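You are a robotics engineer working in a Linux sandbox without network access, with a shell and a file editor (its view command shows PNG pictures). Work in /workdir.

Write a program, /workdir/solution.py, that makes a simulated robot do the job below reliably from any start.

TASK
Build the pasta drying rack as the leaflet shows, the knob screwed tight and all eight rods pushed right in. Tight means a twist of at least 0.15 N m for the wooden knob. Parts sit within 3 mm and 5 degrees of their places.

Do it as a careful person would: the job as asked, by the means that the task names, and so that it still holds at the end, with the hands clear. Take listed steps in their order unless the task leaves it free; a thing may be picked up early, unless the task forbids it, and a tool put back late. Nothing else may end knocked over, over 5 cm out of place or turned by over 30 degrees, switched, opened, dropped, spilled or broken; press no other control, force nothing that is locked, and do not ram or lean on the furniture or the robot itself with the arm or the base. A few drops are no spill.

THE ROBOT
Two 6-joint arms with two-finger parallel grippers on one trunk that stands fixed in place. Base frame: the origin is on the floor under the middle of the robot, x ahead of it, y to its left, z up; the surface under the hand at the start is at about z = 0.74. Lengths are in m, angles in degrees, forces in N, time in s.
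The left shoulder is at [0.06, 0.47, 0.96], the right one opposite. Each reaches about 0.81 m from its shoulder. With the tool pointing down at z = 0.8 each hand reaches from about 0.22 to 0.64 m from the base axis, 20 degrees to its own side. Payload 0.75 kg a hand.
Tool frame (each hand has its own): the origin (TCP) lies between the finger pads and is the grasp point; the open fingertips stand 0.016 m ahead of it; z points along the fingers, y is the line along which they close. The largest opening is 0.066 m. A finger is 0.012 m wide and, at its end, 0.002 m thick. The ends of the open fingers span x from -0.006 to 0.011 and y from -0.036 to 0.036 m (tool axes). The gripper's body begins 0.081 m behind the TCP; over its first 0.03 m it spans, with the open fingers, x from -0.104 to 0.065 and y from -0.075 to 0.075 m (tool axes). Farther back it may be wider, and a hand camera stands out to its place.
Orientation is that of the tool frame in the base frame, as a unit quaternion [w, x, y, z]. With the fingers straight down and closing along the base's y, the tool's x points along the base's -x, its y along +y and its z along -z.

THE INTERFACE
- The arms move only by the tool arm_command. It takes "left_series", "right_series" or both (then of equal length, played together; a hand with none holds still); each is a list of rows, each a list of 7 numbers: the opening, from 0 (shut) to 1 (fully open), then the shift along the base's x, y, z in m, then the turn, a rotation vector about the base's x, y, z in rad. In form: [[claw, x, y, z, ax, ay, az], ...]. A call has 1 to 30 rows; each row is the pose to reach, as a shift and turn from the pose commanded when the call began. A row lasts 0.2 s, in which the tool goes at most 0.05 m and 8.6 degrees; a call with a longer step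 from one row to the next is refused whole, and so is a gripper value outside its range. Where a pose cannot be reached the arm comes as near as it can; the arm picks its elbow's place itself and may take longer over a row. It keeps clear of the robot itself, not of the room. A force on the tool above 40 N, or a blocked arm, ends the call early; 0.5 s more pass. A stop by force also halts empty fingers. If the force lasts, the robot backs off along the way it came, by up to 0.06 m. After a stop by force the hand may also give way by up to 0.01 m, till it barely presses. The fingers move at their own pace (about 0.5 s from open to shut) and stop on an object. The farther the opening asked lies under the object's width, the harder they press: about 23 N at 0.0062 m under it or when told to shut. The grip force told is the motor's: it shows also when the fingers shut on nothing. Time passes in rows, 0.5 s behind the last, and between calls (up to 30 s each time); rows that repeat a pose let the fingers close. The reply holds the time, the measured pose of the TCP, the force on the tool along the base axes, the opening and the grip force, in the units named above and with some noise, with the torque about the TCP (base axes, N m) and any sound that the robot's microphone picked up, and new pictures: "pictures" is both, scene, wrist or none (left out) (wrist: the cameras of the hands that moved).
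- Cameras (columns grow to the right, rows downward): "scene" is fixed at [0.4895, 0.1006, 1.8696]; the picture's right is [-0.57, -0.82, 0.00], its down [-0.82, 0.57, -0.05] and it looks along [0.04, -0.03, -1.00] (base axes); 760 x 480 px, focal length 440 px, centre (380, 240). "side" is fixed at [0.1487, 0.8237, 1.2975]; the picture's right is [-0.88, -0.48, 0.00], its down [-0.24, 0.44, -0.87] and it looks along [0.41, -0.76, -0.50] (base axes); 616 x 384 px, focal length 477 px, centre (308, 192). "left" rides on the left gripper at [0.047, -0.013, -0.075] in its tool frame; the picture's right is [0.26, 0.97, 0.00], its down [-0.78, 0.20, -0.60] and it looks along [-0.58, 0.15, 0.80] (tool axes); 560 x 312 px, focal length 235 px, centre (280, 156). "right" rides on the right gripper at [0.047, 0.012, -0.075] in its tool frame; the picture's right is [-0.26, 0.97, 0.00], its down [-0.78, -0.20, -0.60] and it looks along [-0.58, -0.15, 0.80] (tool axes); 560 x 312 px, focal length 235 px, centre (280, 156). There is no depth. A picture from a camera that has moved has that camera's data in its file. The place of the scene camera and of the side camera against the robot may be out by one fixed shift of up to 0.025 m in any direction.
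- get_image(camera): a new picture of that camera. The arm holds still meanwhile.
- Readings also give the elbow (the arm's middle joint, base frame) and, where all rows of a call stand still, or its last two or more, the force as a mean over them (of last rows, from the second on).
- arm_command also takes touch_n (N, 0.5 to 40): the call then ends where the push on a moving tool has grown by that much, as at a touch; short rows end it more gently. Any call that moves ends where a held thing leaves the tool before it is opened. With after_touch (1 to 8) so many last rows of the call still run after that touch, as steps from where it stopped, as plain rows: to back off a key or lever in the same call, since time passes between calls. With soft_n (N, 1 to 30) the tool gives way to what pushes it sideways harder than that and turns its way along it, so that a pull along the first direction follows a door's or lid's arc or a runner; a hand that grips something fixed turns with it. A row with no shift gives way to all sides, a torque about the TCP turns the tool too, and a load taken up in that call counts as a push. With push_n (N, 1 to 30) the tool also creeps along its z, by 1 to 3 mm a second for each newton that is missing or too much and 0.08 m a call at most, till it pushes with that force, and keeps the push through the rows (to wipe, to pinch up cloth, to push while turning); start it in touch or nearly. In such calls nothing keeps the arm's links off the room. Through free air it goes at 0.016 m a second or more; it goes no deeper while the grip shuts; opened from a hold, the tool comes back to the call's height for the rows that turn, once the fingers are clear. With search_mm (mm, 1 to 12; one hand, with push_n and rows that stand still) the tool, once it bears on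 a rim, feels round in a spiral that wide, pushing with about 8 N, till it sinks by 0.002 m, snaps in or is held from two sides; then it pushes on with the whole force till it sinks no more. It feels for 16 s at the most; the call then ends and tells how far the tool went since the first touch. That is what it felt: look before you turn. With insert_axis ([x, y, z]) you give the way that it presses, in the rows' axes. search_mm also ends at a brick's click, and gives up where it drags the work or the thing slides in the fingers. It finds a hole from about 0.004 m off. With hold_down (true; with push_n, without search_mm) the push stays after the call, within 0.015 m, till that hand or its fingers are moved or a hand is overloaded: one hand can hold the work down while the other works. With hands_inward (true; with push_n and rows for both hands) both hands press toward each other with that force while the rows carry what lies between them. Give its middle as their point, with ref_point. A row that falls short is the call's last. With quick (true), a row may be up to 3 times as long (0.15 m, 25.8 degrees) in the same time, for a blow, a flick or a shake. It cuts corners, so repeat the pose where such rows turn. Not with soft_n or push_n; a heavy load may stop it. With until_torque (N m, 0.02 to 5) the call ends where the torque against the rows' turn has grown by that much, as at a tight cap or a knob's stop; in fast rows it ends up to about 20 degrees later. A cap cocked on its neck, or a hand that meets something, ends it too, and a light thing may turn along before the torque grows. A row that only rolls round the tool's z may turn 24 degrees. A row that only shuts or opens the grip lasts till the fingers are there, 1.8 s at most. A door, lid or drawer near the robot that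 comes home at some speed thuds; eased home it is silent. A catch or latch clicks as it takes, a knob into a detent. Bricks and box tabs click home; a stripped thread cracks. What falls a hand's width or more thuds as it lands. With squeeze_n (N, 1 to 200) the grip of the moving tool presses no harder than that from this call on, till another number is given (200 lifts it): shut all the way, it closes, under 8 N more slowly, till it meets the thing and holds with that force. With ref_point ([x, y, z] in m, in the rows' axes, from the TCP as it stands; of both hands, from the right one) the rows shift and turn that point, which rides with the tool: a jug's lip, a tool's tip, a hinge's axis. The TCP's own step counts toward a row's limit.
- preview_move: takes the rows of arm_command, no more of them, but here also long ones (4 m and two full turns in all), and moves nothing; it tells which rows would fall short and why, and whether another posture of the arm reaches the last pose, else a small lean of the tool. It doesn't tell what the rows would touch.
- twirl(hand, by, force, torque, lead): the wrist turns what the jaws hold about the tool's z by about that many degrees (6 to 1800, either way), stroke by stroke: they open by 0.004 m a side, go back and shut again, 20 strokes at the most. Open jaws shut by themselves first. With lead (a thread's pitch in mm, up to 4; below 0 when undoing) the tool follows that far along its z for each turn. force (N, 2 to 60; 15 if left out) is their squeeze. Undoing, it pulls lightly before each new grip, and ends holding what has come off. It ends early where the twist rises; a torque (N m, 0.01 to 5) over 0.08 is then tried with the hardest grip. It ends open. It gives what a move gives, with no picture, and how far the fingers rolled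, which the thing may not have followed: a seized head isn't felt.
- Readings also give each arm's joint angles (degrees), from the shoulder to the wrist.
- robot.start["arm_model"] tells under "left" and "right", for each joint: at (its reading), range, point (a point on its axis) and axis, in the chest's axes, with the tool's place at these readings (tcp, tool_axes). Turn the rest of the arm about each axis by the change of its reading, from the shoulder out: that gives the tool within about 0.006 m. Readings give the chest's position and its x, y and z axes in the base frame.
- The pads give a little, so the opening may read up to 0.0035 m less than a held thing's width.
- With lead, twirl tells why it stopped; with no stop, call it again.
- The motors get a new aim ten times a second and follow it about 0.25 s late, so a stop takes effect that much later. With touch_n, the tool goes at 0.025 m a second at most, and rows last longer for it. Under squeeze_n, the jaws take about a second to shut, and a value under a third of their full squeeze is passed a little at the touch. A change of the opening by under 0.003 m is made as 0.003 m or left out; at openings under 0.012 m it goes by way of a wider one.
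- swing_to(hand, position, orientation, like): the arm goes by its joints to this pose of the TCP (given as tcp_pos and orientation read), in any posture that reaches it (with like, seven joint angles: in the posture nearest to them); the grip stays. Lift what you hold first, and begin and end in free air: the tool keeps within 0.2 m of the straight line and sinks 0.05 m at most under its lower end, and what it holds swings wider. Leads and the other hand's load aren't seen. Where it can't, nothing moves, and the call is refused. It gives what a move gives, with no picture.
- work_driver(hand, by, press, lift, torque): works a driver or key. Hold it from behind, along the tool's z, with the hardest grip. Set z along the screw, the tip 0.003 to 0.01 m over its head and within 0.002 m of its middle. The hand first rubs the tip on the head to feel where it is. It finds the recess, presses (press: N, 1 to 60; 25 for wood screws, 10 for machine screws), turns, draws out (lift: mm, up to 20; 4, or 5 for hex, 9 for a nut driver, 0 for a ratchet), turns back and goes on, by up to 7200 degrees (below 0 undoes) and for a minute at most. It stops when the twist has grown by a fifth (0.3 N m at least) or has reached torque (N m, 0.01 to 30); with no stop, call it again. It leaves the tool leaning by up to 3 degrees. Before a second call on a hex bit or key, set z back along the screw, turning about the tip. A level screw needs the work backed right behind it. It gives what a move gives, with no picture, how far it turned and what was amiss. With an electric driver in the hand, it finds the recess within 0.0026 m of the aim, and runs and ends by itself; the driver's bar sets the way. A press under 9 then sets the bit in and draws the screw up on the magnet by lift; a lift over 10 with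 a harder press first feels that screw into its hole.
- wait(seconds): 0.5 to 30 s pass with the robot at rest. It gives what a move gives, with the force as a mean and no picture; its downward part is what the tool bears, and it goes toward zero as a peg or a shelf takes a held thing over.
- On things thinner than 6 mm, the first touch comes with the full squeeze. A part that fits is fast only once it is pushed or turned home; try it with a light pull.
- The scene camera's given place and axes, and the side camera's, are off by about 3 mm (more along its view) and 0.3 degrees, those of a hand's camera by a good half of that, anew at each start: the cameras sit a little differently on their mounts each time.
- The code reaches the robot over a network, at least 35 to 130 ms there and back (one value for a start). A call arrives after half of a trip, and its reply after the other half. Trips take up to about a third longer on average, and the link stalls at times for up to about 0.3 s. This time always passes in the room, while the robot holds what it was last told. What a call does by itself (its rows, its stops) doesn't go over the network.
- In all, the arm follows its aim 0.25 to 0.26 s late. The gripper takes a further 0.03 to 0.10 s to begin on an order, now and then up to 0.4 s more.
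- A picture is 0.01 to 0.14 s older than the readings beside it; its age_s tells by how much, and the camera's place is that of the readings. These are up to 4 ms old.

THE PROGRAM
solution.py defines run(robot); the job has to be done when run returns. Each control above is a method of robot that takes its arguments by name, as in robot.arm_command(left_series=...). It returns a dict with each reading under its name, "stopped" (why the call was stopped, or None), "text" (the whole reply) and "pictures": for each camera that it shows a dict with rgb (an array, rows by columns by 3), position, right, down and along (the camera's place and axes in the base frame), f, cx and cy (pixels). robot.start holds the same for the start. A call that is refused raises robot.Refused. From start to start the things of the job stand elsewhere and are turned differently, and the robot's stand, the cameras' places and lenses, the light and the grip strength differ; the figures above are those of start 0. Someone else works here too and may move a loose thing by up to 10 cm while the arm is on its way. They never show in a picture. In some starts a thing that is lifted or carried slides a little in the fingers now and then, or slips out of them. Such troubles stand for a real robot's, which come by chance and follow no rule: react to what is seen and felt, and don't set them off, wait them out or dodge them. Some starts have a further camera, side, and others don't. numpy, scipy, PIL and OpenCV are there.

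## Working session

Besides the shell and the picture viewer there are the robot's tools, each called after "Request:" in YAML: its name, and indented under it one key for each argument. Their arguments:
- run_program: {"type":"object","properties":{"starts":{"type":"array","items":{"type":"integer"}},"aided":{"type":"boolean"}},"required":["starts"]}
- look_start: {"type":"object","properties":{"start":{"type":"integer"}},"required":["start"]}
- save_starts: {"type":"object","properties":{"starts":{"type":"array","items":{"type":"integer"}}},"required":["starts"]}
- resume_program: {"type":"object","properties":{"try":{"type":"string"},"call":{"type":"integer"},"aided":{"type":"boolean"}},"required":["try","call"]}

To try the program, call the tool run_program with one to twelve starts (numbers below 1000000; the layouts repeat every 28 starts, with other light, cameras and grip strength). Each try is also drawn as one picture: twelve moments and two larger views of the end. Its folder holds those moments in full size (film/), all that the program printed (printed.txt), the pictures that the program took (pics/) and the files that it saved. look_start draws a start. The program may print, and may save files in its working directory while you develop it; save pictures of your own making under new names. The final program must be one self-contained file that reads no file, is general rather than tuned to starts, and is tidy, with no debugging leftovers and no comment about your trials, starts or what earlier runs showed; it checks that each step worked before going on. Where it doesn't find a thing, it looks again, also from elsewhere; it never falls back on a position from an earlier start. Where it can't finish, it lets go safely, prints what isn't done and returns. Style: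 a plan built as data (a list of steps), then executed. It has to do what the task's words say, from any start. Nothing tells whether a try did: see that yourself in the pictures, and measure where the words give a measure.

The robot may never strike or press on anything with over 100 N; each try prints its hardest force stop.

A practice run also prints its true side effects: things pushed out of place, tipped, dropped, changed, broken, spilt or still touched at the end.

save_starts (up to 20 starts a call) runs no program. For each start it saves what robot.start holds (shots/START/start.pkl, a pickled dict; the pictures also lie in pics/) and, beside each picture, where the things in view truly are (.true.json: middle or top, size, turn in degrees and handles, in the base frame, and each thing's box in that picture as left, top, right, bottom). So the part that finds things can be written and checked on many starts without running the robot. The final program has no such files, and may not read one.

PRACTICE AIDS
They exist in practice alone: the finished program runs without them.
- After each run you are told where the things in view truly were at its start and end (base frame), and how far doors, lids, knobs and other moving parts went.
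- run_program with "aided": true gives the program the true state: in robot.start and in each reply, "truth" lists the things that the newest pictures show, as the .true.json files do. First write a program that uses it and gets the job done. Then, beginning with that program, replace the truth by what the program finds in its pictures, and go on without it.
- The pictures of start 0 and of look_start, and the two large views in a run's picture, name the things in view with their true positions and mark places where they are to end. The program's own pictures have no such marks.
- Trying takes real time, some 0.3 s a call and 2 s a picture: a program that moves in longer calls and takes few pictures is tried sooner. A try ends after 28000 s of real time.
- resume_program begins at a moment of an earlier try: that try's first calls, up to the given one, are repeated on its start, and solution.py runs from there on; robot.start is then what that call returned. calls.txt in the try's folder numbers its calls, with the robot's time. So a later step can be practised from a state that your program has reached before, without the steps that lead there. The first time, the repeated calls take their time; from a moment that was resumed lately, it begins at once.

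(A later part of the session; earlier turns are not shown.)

```bash
cd /workdir; ls; ls dev dev/src runs; wc -l dev/src/*.py dev/*.py
```

```text
dev
pics
runs
shots
solution.py
start0
dev:
cal0.pkl
cal0.py
cal1.py
cal2.pkl
cal2.py
common.py
devlog.py
dims.py
e1.py
e2.py
e3.py
e4.py
e5.py
e6.py
e7.py
e8.py
fing.pkl
fing.py
fing2.py
fits.py
fr.py
kin0.py
load.py
mk.py
mont.py
pics.py
src
t1.py
t2.py
t3.py
tab.py
v0.py

dev/src:
00_base.py
10_arm.py
20_shapes.py
30_fit.py
35_space.py
40_world.py
50_calibrate.py
60_hands.py

runs:
002_start1
004_start0
005_start0
006_start0
006_start23
006_start26
007_start23
008_start23
009_start10
009_start24
009_start3
010_start3
011_start3
   106 dev/src/00_base.py
   245 dev/src/10_arm.py
   134 dev/src/20_shapes.py
   242 dev/src/30_fit.py
   178 dev/src/35_space.py
   169 dev/src/40_world.py
   124 dev/src/50_calibrate.py
   184 dev/src/60_hands.py
    43 dev/cal0.py
    36 dev/cal1.py
    74 dev/cal2.py
    19 dev/common.py
    98 dev/devlog.py
    29 dev/dims.py
    24 dev/e1.py
    20 dev/e2.py
    37 dev/e3.py
    25 dev/e4.py
    14 dev/e5.py
    28 dev/e6.py
    25 dev/e7.py
    31 dev/e8.py
    60 dev/fing.py
    16 dev/fing2.py
     4 dev/fits.py
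    23 dev/fr.py
    71 dev/kin0.py
    21 dev/load.py
     7 dev/mk.py
    11 dev/mont.py
    11 dev/pics.py
    21 dev/t1.py
    40 dev/t2.py
    35 dev/t3.py
    11 dev/tab.py
    38 dev/v0.py
  2254 total
```

```bash
cd /workdir; cat dev/src/00_base.py dev/src/10_arm.py
```

```text
import copy
import itertools

import cv2
import numpy as np
from scipy.spatial.transform import Rotation

DEG = np.pi / 180
EX, EY, UP = np.eye(3)
HANDS = ("left", "right")


class Trouble(Exception):
    """A step did not work."""


# ---------------------------------------------------------------- geometry

def rx(a):
    c, s = np.cos(a), np.sin(a)
    return np.array([[1, 0, 0], [0, c, -s], [0, s, c]])


def ry(a):
    c, s = np.cos(a), np.sin(a)
    return np.array([[c, 0, s], [0, 1, 0], [-s, 0, c]])


def rz(a):
    c, s = np.cos(a), np.sin(a)
    return np.array([[c, -s, 0], [s, c, 0], [0, 0, 1]])


def norm(v):
    return float(np.linalg.norm(v))


def unit(v):
    v = np.asarray(v, float)
    return v / np.maximum(np.linalg.norm(v, axis=-1, keepdims=True), 1e-12)


def turn(vector):
    return cv2.Rodrigues(np.asarray(vector, float))[0]


def rotvec(rot):
    return Rotation.from_matrix(rot).as_rotvec()


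def wrap(angle, period=2 * np.pi):
    return (angle + period / 2) % period - period / 2


def heading(v):
    return float(np.arctan2(v[1], v[0]))


def skew(v):
    return np.array([[0, -v[2], v[1]], [v[2], 0, -v[0]], [-v[1], v[0], 0]])


class Pose:
    """A place p and axes R."""

    def __init__(self, p=(0, 0, 0), R=None):
        self.p = np.array(p, float)
        self.R = np.eye(3) if R is None else np.array(R, float)

    def __matmul__(self, other):
        return Pose(self.p + self.R @ other.p, self.R @ other.R)

    def __call__(self, points):
        return np.asarray(points, float) @ self.R.T + self.p

    def local(self, points):
        return (np.asarray(points, float) - self.p) @ self.R

    def inv(self):
        return Pose(-self.p @ self.R, self.R.T)

    def shifted(self, shift):
        return Pose(self.p + shift, self.R)

    def nudged(self, step):
        """Shifted and turned along its own axes."""
        return self @ Pose(step[:3], turn(step[3:]))

    def step_to(self, other):
        return np.r_[self.local(other.p), rotvec(self.R.T @ other.R)]

    def towards(self, other, share):
        return self.nudged(self.step_to(other) * share)

    @property
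    def yaw(self):
        return heading(self.R[:, 0])

    @property
    def lean(self):
        return float(np.arccos(np.clip(self.R[2, 2], -1, 1)))


def tool_axes(azimuth, tilt, roll=0.0):
    """Fingers tilted from straight down towards the azimuth; roll 0 has the camera below."""
    return rz(azimuth) @ ry(np.pi - tilt) @ rz(roll)


# ---------------------------------------------------------------- the arms

MOVING_JOINTS = [0, 1, 3, 4, 5, 6]
FULL_OPENING = 0.066
STIFFNESS = np.array([160, 265, 300, 70, 130, 20])


class Chain:
    """Kinematics of one arm, from the robot's own arm model."""

    def __init__(self, start, hand):
        model = start["arm_model"][hand]
        points = np.array(model["point"]) + np.round(start["chest position"], 3)
        self.shoulder = points[1]
        self.sense = model["axis"][0][2]
        upper = points[3] - points[1]
        self.upper = norm(upper)
        self.fore = norm(points[5] - points[3])
        self.hand = norm(np.array(model["tcp"]) - model["point"][5])
        self.crook = np.arcsin(upper[:2] @ rz(self.sense * model["at"][0] * DEG)[:2, 0] / self.upper)
        self.crook -= model["at"][1] * DEG
        self.low, self.high = np.array(model["range"])[MOVING_JOINTS].T * DEG

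    def frames(self, q):
        """The tool's pose, a point on each joint's axis, and the axes."""
        waist = rz(self.sense * q[0])
        elbow = self.shoulder + waist @ ry(q[1] + self.crook)[:, 2] * self.upper
        fore = waist @ ry(q[1] + q[2])
        wrist = elbow + fore[:, 2] * self.fore
        rolled = fore @ rz(self.sense * q[3])
        R = rolled @ ry(q[4]) @ rz(self.sense * q[5])
        points = np.array([self.shoulder, self.shoulder, elbow, wrist, wrist, wrist])
        axes = np.array([self.sense * UP, waist[:, 1], waist[:, 1], self.sense * fore[:, 2],
                         rolled[:, 1], self.sense * R[:, 2]])
        return Pose(wrist + R[:, 2] * self.hand, R), points, axes

    def pose(self, q):
        return self.frames(q)[0]

    def jacobian(self, q, point):
        _, points, axes = self.frames(q)
        return np.hstack([np.cross(axes, point - points), axes]).T

    def postures(self, pose, margin=0.0):
        """All joint angles that reach the pose."""
        wrist = pose.p - pose.R[:, 2] * self.hand - self.shoulder
        reach = norm(wrist)
        if not 0.1 < reach < self.upper + self.fore - 0.002:
            return []
        azimuth = heading(wrist)
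        slope = np.arccos(wrist[2] / reach)
        upper = slope - np.arccos((self.upper ** 2 + reach ** 2 - self.fore ** 2) / (2 * self.upper * reach))
        fore = slope + np.arccos((self.fore ** 2 + reach ** 2 - self.upper ** 2) / (2 * self.fore * reach))
        M = (rz(azimuth) @ ry(fore)).T @ pose.R
        found = []
        for flip in (1, -1):
            q = np.array([self.sense * azimuth, upper - self.crook, fore - upper + self.crook,
                          self.sense * np.arctan2(flip * M[1, 2], flip * M[0, 2]),
                          flip * np.arccos(np.clip(M[2, 2], -1, 1)),
                          self.sense * np.arctan2(flip * M[2, 1], -flip * M[2, 0])])
            if np.all(q > self.low + margin) and np.all(q < self.high - margin):
                found.append(q)
        return found

    def nearest(self, pose, near):
        found = self.postures(pose)
        return min(found, key=lambda q: np.abs(q - near).max()) if found else None

    def slack(self, q):
        """How far each joint sags under the arm's weight, and half the width of its friction band."""
        pose, points, axes = self.frames(q)
        centres = np.array([0.3 * points[1] + 0.7 * points[2], (points[2] + points[3]) / 2,
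                            points[3] + 0.09 * pose.R[:, 2]])
        weights = np.outer([7.8, 6.9, 8.8], -UP)
        shoulder = np.cross(centres - points[1], weights).sum(0) @ axes[1]
        elbow = np.cross(centres[1:] - points[2], weights[1:]).sum(0) @ axes[2]
        sag = np.array([0, 0.19 * shoulder, 0.09 * elbow, 0, 0.05, 0])
        band = np.array([0.13, 0.5 + 0.08 * abs(shoulder), 0.38, 0.25, 0.17, 0.3])
        return sag * DEG, band * DEG


class Arm:
    """One arm, moved in true coordinates: its joints' zero errors, sag and friction are allowed for."""

    def __init__(self, link, hand):
        self.link, self.name = link, hand
        self.chain = Chain(link.reading, hand)
        self.zero = np.zeros(6)
        self.shift = np.zeros(3)
        self.trim = {1: np.zeros(6), -1: np.zeros(6)}
        self.command = self.read_pose()
        self.grip = 1.0
        self.force = np.zeros(3)
        self.aim = self.q

    def read(self, what):
        return np.array(self.link.reading[f"{self.name}_{what}"], float)

    def read_q(self):
        q = self.read("joint angles")[MOVING_JOINTS] * DEG
        place = self.read("tcp_pos")
        J = self.chain.jacobian(q, place)[:3]
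        return q + J.T @ np.linalg.solve(J @ J.T + 0.01 * np.eye(3), place - self.chain.pose(q).p)

    def read_pose(self):
        return self.chain.pose(self.read_q())

    @property
    def q(self):
        return self.read_q() + self.zero

    @property
    def pose(self):
        return self.tool(self.q)

    @property
    def target(self):
        return self.tool(self.aim)

    @property
    def opening(self):
        return float(self.read("opening"))

    def tool(self, q):
        return self.chain.pose(q).shifted(self.shift)

    def correct(self, errors):
        """Takes in newly found errors of the joints' zeros and of the arm's place."""
        self.zero, self.aim, self.shift = self.zero + errors[:6], self.aim + errors[:6], self.shift + errors[6:]

    def rest(self):
        """Takes where the arm is as where it should be."""
        self.aim = self.q

    def postures(self, pose):
        return self.chain.postures(pose.shifted(-self.shift))

    def solve(self, pose, near=None):
        q = self.chain.nearest(pose.shifted(-self.shift), self.aim if near is None else near)
        if q is None:
            raise Trouble(f"the {self.name} hand cannot reach there")
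        return q

    def lead(self, q, way):
        """The joint command that brings the joints to q when they come in the given directions."""
        sag, band = self.chain.slack(q)
        trim = np.where(way > 0, self.trim[1], np.where(way < 0, self.trim[-1], (self.trim[1] + self.trim[-1]) / 2))
        strain = self.force @ self.chain.jacobian(q, self.chain.pose(q).p)[:3] / STIFFNESS if self.force.any() else 0
        return q - self.zero - sag + way * band + trim + strain

    def send(self, commands, **options):
        """Plays joint commands as rows, in as many calls as they need."""
        poses = [self.chain.pose(q) for q in commands]
        rows, last = [], self.command
        for pose in poses:
            step = last.step_to(pose)
            count = int(max(norm(step[:3]) / 0.048, norm(step[3:]) / (8.3 * DEG))) + 1
            rows += [last.towards(pose, (i + 1) / count) for i in range(count)]
            last = pose
        while rows:
            part, rows = rows[:30], rows[30:]
            series = [[self.grip, *(pose.p - self.command.p), *rotvec(pose.R @ self.command.R.T)] for pose in part]
            reply = self.link.call("arm_command", **{self.name + "_series": np.array(series).tolist()}, **options)
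            self.command = part[-1]
            if reply["stopped"]:
                self.command, self.aim = self.read_pose(), self.q
                return reply["stopped"]
        return None

    def follow(self, path, free=True, **options):
        """Goes through the true joint angles of the path and comes to rest inside the friction band."""
        commands, way, last = [], np.zeros(6), self.q if free else self.aim
        for q in path:
            way = np.where(np.abs(q - last) > 0.03 * DEG, np.sign(q - last), way)
            commands.append(self.lead(q, way))
            last = q
        self.aim = path[-1]
        stop = self.send(commands + commands[-1:] * 2 + [self.lead(self.aim, np.zeros(6))], **options)
        if free and not stop:
            miss = np.clip(self.aim - self.q, -0.5 * DEG, 0.5 * DEG)
            for side in (1, -1):
                self.trim[side] += 0.6 * miss * (way == side)
                self.trim[side] = np.clip(self.trim[side], -1.0 * DEG, 1.0 * DEG)
        return stop

    def line(self, pose, pace=0.02, start=None):
        """Joint angles along the straight way to the pose."""
        q = self.aim if start is None else start
        begin = self.tool(q)
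        step = begin.step_to(pose)
        count = int(max(norm(step[:3]) / pace, norm(step[3:]) / (pace * 5))) + 1
        path = []
        for i in range(count):
            q = self.solve(begin.towards(pose, (i + 1) / count), q)
            path.append(q)
        return path

    def glide(self, pose, pace=0.02, free=True, **options):
        return self.follow(self.line(pose, pace), free, **options)

    def press(self, pose, force, pace=0.003):
        """Glides while in touch with something, leaning on it with the force."""
        self.force = np.array(force, float)
        return self.glide(pose, pace, free=False)

    def settle(self, pose, within=0.0006, tries=4):
        """Glides to the pose and corrects what the readings show to be left."""
        self.force = np.zeros(3)
        for _ in range(tries):
            self.glide(pose)
            if norm(self.pose.p - pose.p) < within:
                break

    def set_opening(self, width, **options):
        self.grip = float(np.clip(width / FULL_OPENING, 0, 1))
        row = [self.grip, 0, 0, 0, 0, 0, 0]
        return self.link.call("arm_command", **{self.name + "_series": [row] * 2}, **options)

    def swing(self, q):
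        """Goes by the joints to the true angles q."""
        command = self.lead(q, np.zeros(6))
        pose = self.chain.pose(command)
        x, y, z, w = Rotation.from_matrix(pose.R).as_quat().tolist()
        like = np.insert(command / DEG, 2, 0.0).tolist()
        reply = self.link.call("swing_to", hand=self.name, position=pose.p.tolist(), orientation=[w, x, y, z], like=like)
        self.command, self.aim = pose, q
        return reply["stopped"]


class Link:
    """The robot, with its newest readings."""

    def __init__(self, robot):
        self.robot = robot
        self.reading = dict(robot.start)

    def call(self, control, **arguments):
        try:
            reply = getattr(self.robot, control)(**arguments)
        except self.robot.Refused as refusal:
            raise Trouble(f"{control} was refused: {refusal}") from None
        self.reading.update(reply)
        return reply
```

```bash
cd /workdir; cat dev/src/20_shapes.py dev/src/30_fit.py
```

```text
# ---------------------------------------------------------------- what the parts look like

BEVEL = 0.0002


class Shape:
    """The edges of a thing and boxes round its bulk, in its own axes."""

    def __init__(self):
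        self.edges, self.sharp = np.zeros((0, 4, 3)), np.zeros(0, bool)
        self.solids, self.bulk = [], []

    def line(self, a, b, face, other_face, sharp=True):
        """An edge between two faces; one that is not sharp shows only where it is the outline."""
        self.edges = np.append(self.edges, [[a, b, face, other_face]], 0)
        self.sharp = np.append(self.sharp, sharp)
        return self

    def fill(self, at, half, core=1.0):
        """A box round some of the bulk; its core hides what lies behind it."""
        self.bulk.append((at, np.array(half)))
        self.solids.append((at, np.array(half) * core))
        return self

    def box(self, hx, hy, low, high, at=Pose()):
        self.fill(at @ Pose((0, 0, (low + high) / 2)), (hx, hy, (high - low) / 2))
        hx, hy = hx - BEVEL, hy - BEVEL
        corners = [(hx, hy), (-hx, hy), (-hx, -hy), (hx, -hy)]
        sides = np.array([EY, -EX, -EY, EX]) @ at.R.T
        up = at.R[:, 2]
        for i, (a, b) in enumerate(zip(corners, corners[1:] + corners[:1])):
            self.line(at((*a, high)), at((*b, high)), sides[i], up)
            self.line(at((*a, low)), at((*a, high)), sides[i], sides[i - 1])
            self.line(at((*a, low)), at((*b, low)), sides[i], -up)
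        return self

    def rim(self, at, radius, corners):
        """The mouth of a hole, seen from the side that the z of 'at' points to."""
        angles = (np.arange(corners + 1) + 0.5) * 2 * np.pi / corners
        points = at(np.c_[np.cos(angles), np.sin(angles), 0 * angles] * radius / np.cos(np.pi / corners))
            self.line(a, b, at.R[:, 2], at.R[:, 2])
        return self

    def lathe(self, profile, facets=24):
        """A turned piece, from its radii and heights going up."""
        points = np.array([(0, 0, profile[0][1])] + [(r, 0, z) for r, z in profile] + [(0, 0, profile[-1][1])])
        normals = unit(np.cross(EY, np.diff(points, axis=0)))
        for angle, i in itertools.product(np.arange(facets) * 2 * np.pi / facets, range(1, len(profile) + 1)):
            here, before, between, after = (rz(angle + step * np.pi / facets) for step in (0, -1, 1, 2))
            self.line(here @ points[i], after @ points[i], between @ normals[i - 1], between @ normals[i],
                      sharp=normals[i - 1] @ normals[i] < 0.7)
            if i < len(profile):
                self.line(here @ points[i], here @ points[i + 1], before @ normals[i], between @ normals[i], sharp=False)
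        for (r, low), (s, high) in zip(profile, profile[1:]):
            self.solids.append((Pose((0, 0, (low + high) / 2)), np.array([0.72 * min(r, s)] * 2 + [(high - low) / 2 + 0.0003])))
        radius, low, high = points[:, 0].max(), profile[0][1], profile[-1][1]
        self.bulk.append((Pose((0, 0, (low + high) / 2)), np.array([radius, radius, (high - low) / 2])))
        return self

    def outline(self, eye, gap):
        """Points on the edges that face the eye, 'gap' radians apart, their directions, and the points per edge."""
        sight = unit(eye - self.edges[:, 0])
        one, other = (sight * self.edges[:, 2]).sum(1), (sight * self.edges[:, 3]).sum(1)
        a, b = self.edges[np.where(self.sharp, np.maximum(one, other) > 0.04, one * other < 0), :2].transpose(1, 0, 2)
        sight = eye - (a + b) / 2
        counts = np.minimum(np.linalg.norm(np.cross(b - a, sight), axis=1) / (sight ** 2).sum(1) / gap, 60)
        ends = np.cumsum(counts)
        marks = np.arange(0.5, counts.sum())
        edge = np.searchsorted(ends, marks)
        share = (ends[edge] - marks) / counts[edge]
        return b[edge] + (a - b)[edge] * share[:, None], unit(b - a)[edge], np.maximum(counts[edge], 4)


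FOOT_HALF, FOOT_HEIGHT, SOCKET_HALF = 0.075, 0.024, 0.0094
POST_HALF, TENON_HALF, TENON_LENGTH, NECK_HALF = 0.012, 0.009, 0.019, 0.007
POST_SHOULDER, NECK_TOP, STUD_TOP, STUD_RADIUS = 0.165, 0.236, 0.251, 0.0024
HOLDER_HALF, HOLDER_HEIGHT = 0.04, 0.03
HUB_HALF, HUB_HEIGHT, BORE_HALF, ROD_HOLE = 0.03, 0.026, 0.0078, 0.0063
SPACER_HALF, SPACER_HEIGHT = 0.014, 0.022
KNOB_PROFILE = [(0.0102, 0), (0.0102, 0.007), (0.0146, 0.012), (0.0159, 0.017), (0.016, 0.0243), (0.0119, 0.031)]
ROD_RADIUS, ROD_LENGTH, ROD_REST_HEIGHT, ROD_PITCH = 0.006, 0.17, 0.02, 0.04


def bored(half, height, bore_turn=0.0):
    shape = Shape().box(half, half, 0, height)
    shape.rim(Pose((0, 0, height), rz(bore_turn)), BORE_HALF, 4)
    return shape.rim(Pose((0, 0, 0), rz(bore_turn) @ rx(np.pi)), BORE_HALF, 4)


def rod_hole(i):
    """The mouth of a hub's i-th hole, with z pointing out of it."""
    return Pose(R=rz(i * np.pi / 2)) @ Pose((HUB_HALF, 0, HUB_HEIGHT / 2), ry(np.pi / 2))


def hub_shape(bore_turn):
    shape = bored(HUB_HALF, HUB_HEIGHT, bore_turn)
    for i in range(4):
        shape.rim(rod_hole(i), ROD_HOLE, 16)
    return shape


def finger_shape(opening):
    """The finger edges that the hand's own camera sees against the room."""
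    shape = Shape()
    lines = np.array([[(5.8, 1.9, 23.2), (12.7, 14.7, -9.2)], [(3.7, 1.65, 20.85), (-1.7, 1.55, 20.55)],
                      [(-3.4, 1.4, 22.2), (-16.1, 4.7, -14.9)]]) / 1000
    for side, (a, b) in itertools.product((1, -1), lines + opening / 2 * EY):
        shape.line(a * (1, side, 1), b * (1, side, 1), -UP, -UP)
    return shape


FINGER_HULLS = [
    np.array([(7, 0.5, 23), (-5.5, 0.5, 23), (7, 3, 23), (-5.5, 3, 23), (20, 27, -40), (20, 5, -40),
              (-24, 6, -40), (-24, 27, -40), (-34, 6, -70), (-34, 27, -70)]) / 1000,
    np.array([(x, y, z) for x, z in ((20, -36), (24.5, -44), (24.5, -51), (21, -58), (15, -70), (0, -70))
              for y in (6, 28)]) / 1000]

SHAPES = {
    "foot": Shape().box(FOOT_HALF, FOOT_HALF, 0, FOOT_HEIGHT).rim(Pose((0, 0, FOOT_HEIGHT)), SOCKET_HALF, 4),
    "holder": Shape().box(HOLDER_HALF, HOLDER_HALF, 0, HOLDER_HEIGHT),
    "post": Shape().box(TENON_HALF, TENON_HALF, -TENON_LENGTH, 0).box(POST_HALF, POST_HALF, 0, POST_SHOULDER)
                   .box(NECK_HALF, NECK_HALF, POST_SHOULDER, NECK_TOP)
                   .lathe([(STUD_RADIUS, NECK_TOP + 0.002), (STUD_RADIUS, STUD_TOP)], 12),
    "pale hub": hub_shape(0),
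    "dark hub": hub_shape(np.pi / 4),
    "spacer": bored(SPACER_HALF, SPACER_HEIGHT),
    "knob": Shape().lathe(KNOB_PROFILE),
    "rod": Shape().lathe([(ROD_RADIUS, -ROD_LENGTH / 2), (ROD_RADIUS, ROD_LENGTH / 2)]),
    "leaflet": Shape().fill(Pose((0.1, 0, 0.15)), (0.1, 0.24, 0.15)),
    "rest": Shape().fill(Pose((0, 0, 0.002)), (0.065, 0.08, 0.002)),
}


# ---------------------------------------------------------------- fitting shapes to pictures

class Unknown:
    """Numbers to be found, each with the spread that is expected of it."""

    def __init__(self, spread):
        self.spread = np.maximum(np.array(spread, float), 1e-7)
        self.value = np.zeros(len(self.spread))
        self.expected = np.zeros(len(self.spread))
        self.doubt = np.diag(self.spread ** 2)


def spread(across, along, tip, spin):
    """Spread of a pose: shifts across and along its z in mm, turns across and about its z in degrees."""
    return np.r_[np.array([across, across, along]) / 1000, np.array([tip, tip, spin]) * DEG]


def carried(offset):
    """Turns a small step of a pose into the step of what is fixed to it at this offset."""
    return np.block([[offset.R.T, -offset.R.T @ skew(offset.p)], [np.zeros((3, 3)), offset.R.T]])


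class Guess:
    """A pose that depends on unknowns, and on the pose of a parent if it has one."""

    def __init__(self, base, own=None, parent=None, terms=()):
        self.base, self.parent = base, parent
        self.own = None if own is None else Unknown(own)
        self.terms = list(terms) + ([] if own is None else [(self.own, np.eye(6))])

    def relative(self):
        return self.base.nudged(sum((M @ unknown.value for unknown, M in self.terms), np.zeros(6)))

    def pose(self):
        return self.relative() if self.parent is None else self.parent.pose() @ self.relative()

    def dependence(self):
        if self.parent is None:
            return self.terms
        return self.terms + [(unknown, carried(self.relative()) @ M) for unknown, M in self.parent.dependence()]


def hidden(eye, points, solids):
    """Which points lie behind or in one of the boxes."""
    blocked = np.zeros(len(points), bool)
    for at, half in solids:
        start, way = at.local(eye), (points - eye) @ at.R
        way = np.where(np.abs(way) < 1e-9, 1e-9, way)
        near, far = (0.0003 - half - start) / way, (half - 0.0003 - start) / way
        enter, leave = np.minimum(near, far).max(1), np.maximum(near, far).min(1)
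        blocked |= (enter < leave) & (enter < 1) & (enter > 0)
    return blocked


class View:
    """One picture and the pose of its camera."""

    def __init__(self, picture, camera):
        self.image = cv2.GaussianBlur(picture["rgb"].astype(np.float32), (0, 0), 0.7)
        self.f = picture["f"]
        self.centre = np.array([picture["cx"], picture["cy"]]) - 0.5
        self.camera = camera
        self.clear = np.zeros(self.image.shape[:2], np.uint8)
        self.clear[3:-3, 3:-3] = 1
        self.solids, self.hands, self.maps = [], {}, {}
        dx, dy = (cv2.Sobel(self.image, cv2.CV_32F, *order, scale=0.125) for order in ((1, 0), (0, 1)))
        self.tensor = [cv2.GaussianBlur((a * b).sum(2), (0, 0), 0.8) for a, b in ((dx, dx), (dx, dy), (dy, dy))]
        self.grain = max(2.0, 1.3 * float(np.sqrt(np.median(self.tensor[0] + self.tensor[2]))))

    def project(self, points, camera=None):
        seen = (camera or self.camera).local(points)
        return seen[..., :2] / np.maximum(seen[..., 2:], 1e-3) * self.f + self.centre

    def rays(self, pixels):
        pixels = np.atleast_2d(pixels)
        return np.c_[(pixels - self.centre) / self.f, np.ones(len(pixels))] @ self.camera.R.T

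    def shows(self, pixels):
        rows, columns = self.clear.shape
        return self.clear[np.clip(pixels[..., 1] + 0.5, 0, rows - 1).astype(int),
                          np.clip(pixels[..., 0] + 0.5, 0, columns - 1).astype(int)] > 0

    def mask_fingers(self, tool, opening):
        covered = np.zeros_like(self.clear)
        for hull, side in itertools.product(FINGER_HULLS, (1, -1)):
            pixels = self.project(tool((hull + opening / 2 * EY) * (1, side, 1)))
            cv2.fillConvexPoly(covered, cv2.convexHull(np.round(pixels).astype(np.int32)), 1)
        self.clear &= 1 - cv2.dilate(covered, np.ones((5, 5), np.uint8))

    def edge_map(self, reach):
        """For eight directions, how near each pixel is to an edge across that direction."""
        if reach not in self.maps:
            xx, xy, yy = self.tensor
            layers = []
            for angle in np.arange(8) * np.pi / 8:
                lead = np.maximum(np.cos(2 * angle) * (xx - yy) + np.sin(2 * angle) * 2 * xy - 0.6 * (xx + yy), 0) * 2.5
                layer = (lead / (lead + (2 * self.grain) ** 2) * self.clear).astype(np.float32)
                if reach > 1:
                    layer = cv2.dilate(cv2.blur(layer, (3, 3)), np.ones((reach | 1, reach | 1), np.uint8))
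                    layer = cv2.GaussianBlur(layer, (0, 0), reach / 2.5)
                layer = np.where(self.clear > 0, layer, 0.6 * layer + 0.15)
                layers.append(layer.astype(np.float16))
            self.maps[reach] = np.array(layers)
        return self.maps[reach]

    def find_edges(self, pixels, normals, reach):
        """How far along each normal the likeliest edge lies, and how clear it is."""
        steps = np.arange(-reach - 1, reach + 1.01, 0.5)
        along = normals[:, ::-1] * (1, -1)
        profile = 0
        for offset in (-1.5, 0, 1.5):
            grid = ((pixels + offset * along)[:, None] + normals[:, None] * steps[:, None]).astype(np.float32)
            profile = profile + cv2.remap(self.image, grid[..., 0], grid[..., 1], cv2.INTER_LINEAR,
                                          borderMode=cv2.BORDER_REPLICATE) / 3
        slope = np.linalg.norm(profile[:, 2:] - profile[:, :-2], axis=2)
        before, here, after = slope[:, :-2], slope[:, 1:-1], slope[:, 2:]
        clarity = here ** 2 / (here ** 2 + (1.5 * self.grain) ** 2) * ((here >= before) & (here > after))
        k = (clarity * here ** 0.25 * np.exp(-0.5 * (steps[2:-2] / (0.6 * reach)) ** 2)).argmax(1)
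        pick = np.arange(len(k)), k
        bend = np.minimum(before[pick] - 2 * here[pick] + after[pick], -1e-6)
        distance = steps[2:-2][k] + np.clip(0.25 * (before[pick] - after[pick]) / bend, -0.5, 0.5)
        return distance, clarity[pick] * self.shows(pixels + normals * distance[:, None])


class Fit:
    """Finds the unknowns for which the shapes' edges lie on the pictures' edges.

    Each sighting is (view, guess of its camera, [(name, shape, guess of its pose), ...]).
    """

    def __init__(self, sightings):
        self.sightings = sightings
        self.slots, size = {}, 0
        for _, camera, bodies in sightings:
            for guess in [camera] + [body[2] for body in bodies]:
                for unknown, _ in guess.dependence():
                    if unknown not in self.slots:
                        self.slots[unknown] = slice(size, size + len(unknown.spread))
                        size += len(unknown.spread)
        self.spread = np.concatenate([unknown.spread for unknown in self.slots])
        self.random = np.random.default_rng(0)
        self.match, self.seen, self.score = {}, {}, 0.0

    def get(self):
        return np.concatenate([unknown.value - unknown.expected for unknown in self.slots]) / self.spread

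    def put(self, x):
        for unknown, slot in self.slots.items():
            unknown.value = unknown.expected + x[slot] * unknown.spread

    def samples(self, view, camera, bodies, gap):
        """Visible edge points: pixels, normals, their change with the unknowns, body names, points per edge."""
        eye = camera.pose()
        poses = [guess.pose() for _, _, guess in bodies]
        solids = view.solids + [(pose @ at, half) for pose, body in zip(poses, bodies) for at, half in body[1].solids]
        found = []
        for (name, shape, guess), pose in zip(bodies, poses):
            local, ways, counts = shape.outline(pose.local(eye.p), gap / view.f)
            points = pose(local)
            keep = (eye.local(points)[:, 2] > 0.015) & view.shows(view.project(points, eye))
            keep[keep] = ~hidden(eye.p, points[keep], solids)
            local, ways, counts, seen = local[keep], ways[keep], counts[keep], eye.local(points[keep])
            lens = np.zeros((len(seen), 2, 3))
            lens[:, 0, 0] = lens[:, 1, 1] = 1
            lens[:, :, 2] = -seen[:, :2] / seen[:, 2:]
            lens *= view.f / seen[:, 2, None, None]
            moved = lens @ (eye.R.T @ pose.R)
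            by_body = np.concatenate([moved, np.cross(local[:, None], moved)], 2)
            by_camera = -np.concatenate([lens, np.cross(seen[:, None], lens)], 2)
            J = np.zeros((len(seen), 2, len(self.spread)))
            for change, source in ((by_body, guess), (by_camera, camera)):
                for unknown, M in source.dependence():
                    J[..., self.slots[unknown]] += change @ (M * unknown.spread)
            normals = unit(np.einsum("nij,nj->ni", moved, ways))[:, ::-1] * (1, -1)
            found.append((view.project(points[keep], eye), normals, J, np.full(len(seen), name), counts))
        return [np.concatenate(column) for column in zip(*found)]

    def refine(self, reaches=(4, 3, 2, 2)):
        x = self.get()
        for reach in reaches:
            rows = []
            for view, camera, bodies in self.sightings:
                pixels, normals, J, names, counts = self.samples(view, camera, bodies, 3)
                if len(pixels):
                    rows.append((*view.find_edges(pixels, normals, reach), np.einsum("ni,nij->nj", normals, J), names, counts))
            if not rows:
                self.match, self.seen, self.score = {}, {}, -np.inf
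                return self
            distance, clarity, J, names, counts = (np.concatenate(column) for column in zip(*rows))
            step, width = np.zeros(len(x)), reach / 3.5
            for _ in range(6):
                weight = clarity ** 2 / (1 + ((distance - J @ step) / width) ** 2) ** 2 / (0.4 * width ** 2 + 0.02 * counts)
                H = J.T @ (J * weight[:, None]) + np.eye(len(x))
                step = np.linalg.solve(H, J.T @ (weight * distance) - x)
            x = x + step
            self.put(x)
        agree = clarity * np.exp(-0.5 * ((distance - J @ step) / 0.7) ** 2)
        self.match = {name: float(agree[names == name].mean()) for name in set(names)}
        self.seen = {name: float(agree[names == name].sum()) for name in set(names)}
        self.score = float((agree - 0.25).sum() - x @ x / 2)
        doubt = np.linalg.inv(H) * np.outer(self.spread, self.spread)
        for unknown, slot in self.slots.items():
            unknown.doubt = doubt[slot, slot]
        return self

    def candidates(self, count):
        """A few different values of the unknowns that suit the pictures, by a narrowing random search."""
        x0 = self.get()
        parts = [(view, *self.samples(view, camera, bodies, 5)[:3]) for view, camera, bodies in self.sightings]
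        parts = [part for part in parts if len(part[1])]
        if not parts:
            return []
        J = np.concatenate([np.einsum("ni,nij->nj", part[2], part[3]) for part in parts])
        gains, axes = np.linalg.eigh(J.T @ J / len(J))
        gains = np.sqrt(np.maximum(gains, 1e-9))
        swarm = self.random.normal(size=(2500, len(x0))) * self.random.uniform(0.3, 1.3, (2500, 1))
        for reach in [r for r in (16, 8, 4) if r < gains[-1]] + [4, 2, 2, 1]:
            score = -(swarm ** 2).sum(1) / 2
            for view, pixels, normals, slope in parts:
                layers = view.edge_map(reach)
                moved = pixels + 0.5 + ((swarm - x0) @ slope.reshape(-1, len(x0)).T).reshape(len(swarm), -1, 2)
                layer = np.round(np.arctan2(normals[:, 1], normals[:, 0]) / (np.pi / 8)).astype(int) % 8
                score += layers[layer, np.clip(moved[..., 1], 0, layers.shape[1] - 1).astype(int),
                                np.clip(moved[..., 0], 0, layers.shape[2] - 1).astype(int)].sum(1, dtype=np.float32)
            swarm, best = swarm[np.argsort(-score)[:400]], []
            while len(swarm) and len(best) < 24:
                best.append(swarm[0])
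                swarm = swarm[np.linalg.norm((swarm - swarm[0]) @ axes * gains, axis=1) > 0.6 * reach + 0.6]
            best = np.array(best)
            jitter = self.random.normal(size=(1200, len(x0))) * np.minimum(0.5, 0.4 * reach / gains) @ axes.T
            swarm = np.vstack([best, best[(len(best) * self.random.random(1200) ** 2).astype(int)] + jitter])
        return list(best[:count])

    def search(self, count=4):
        results = []
        for x in [self.get()] + self.candidates(count):
            self.put(x)
            results.append((self.refine((4, 2.5, 2)).score, self.get()))
        self.put(max(results, key=lambda result: result[0])[1])
        return self.refine((2, 2))
```

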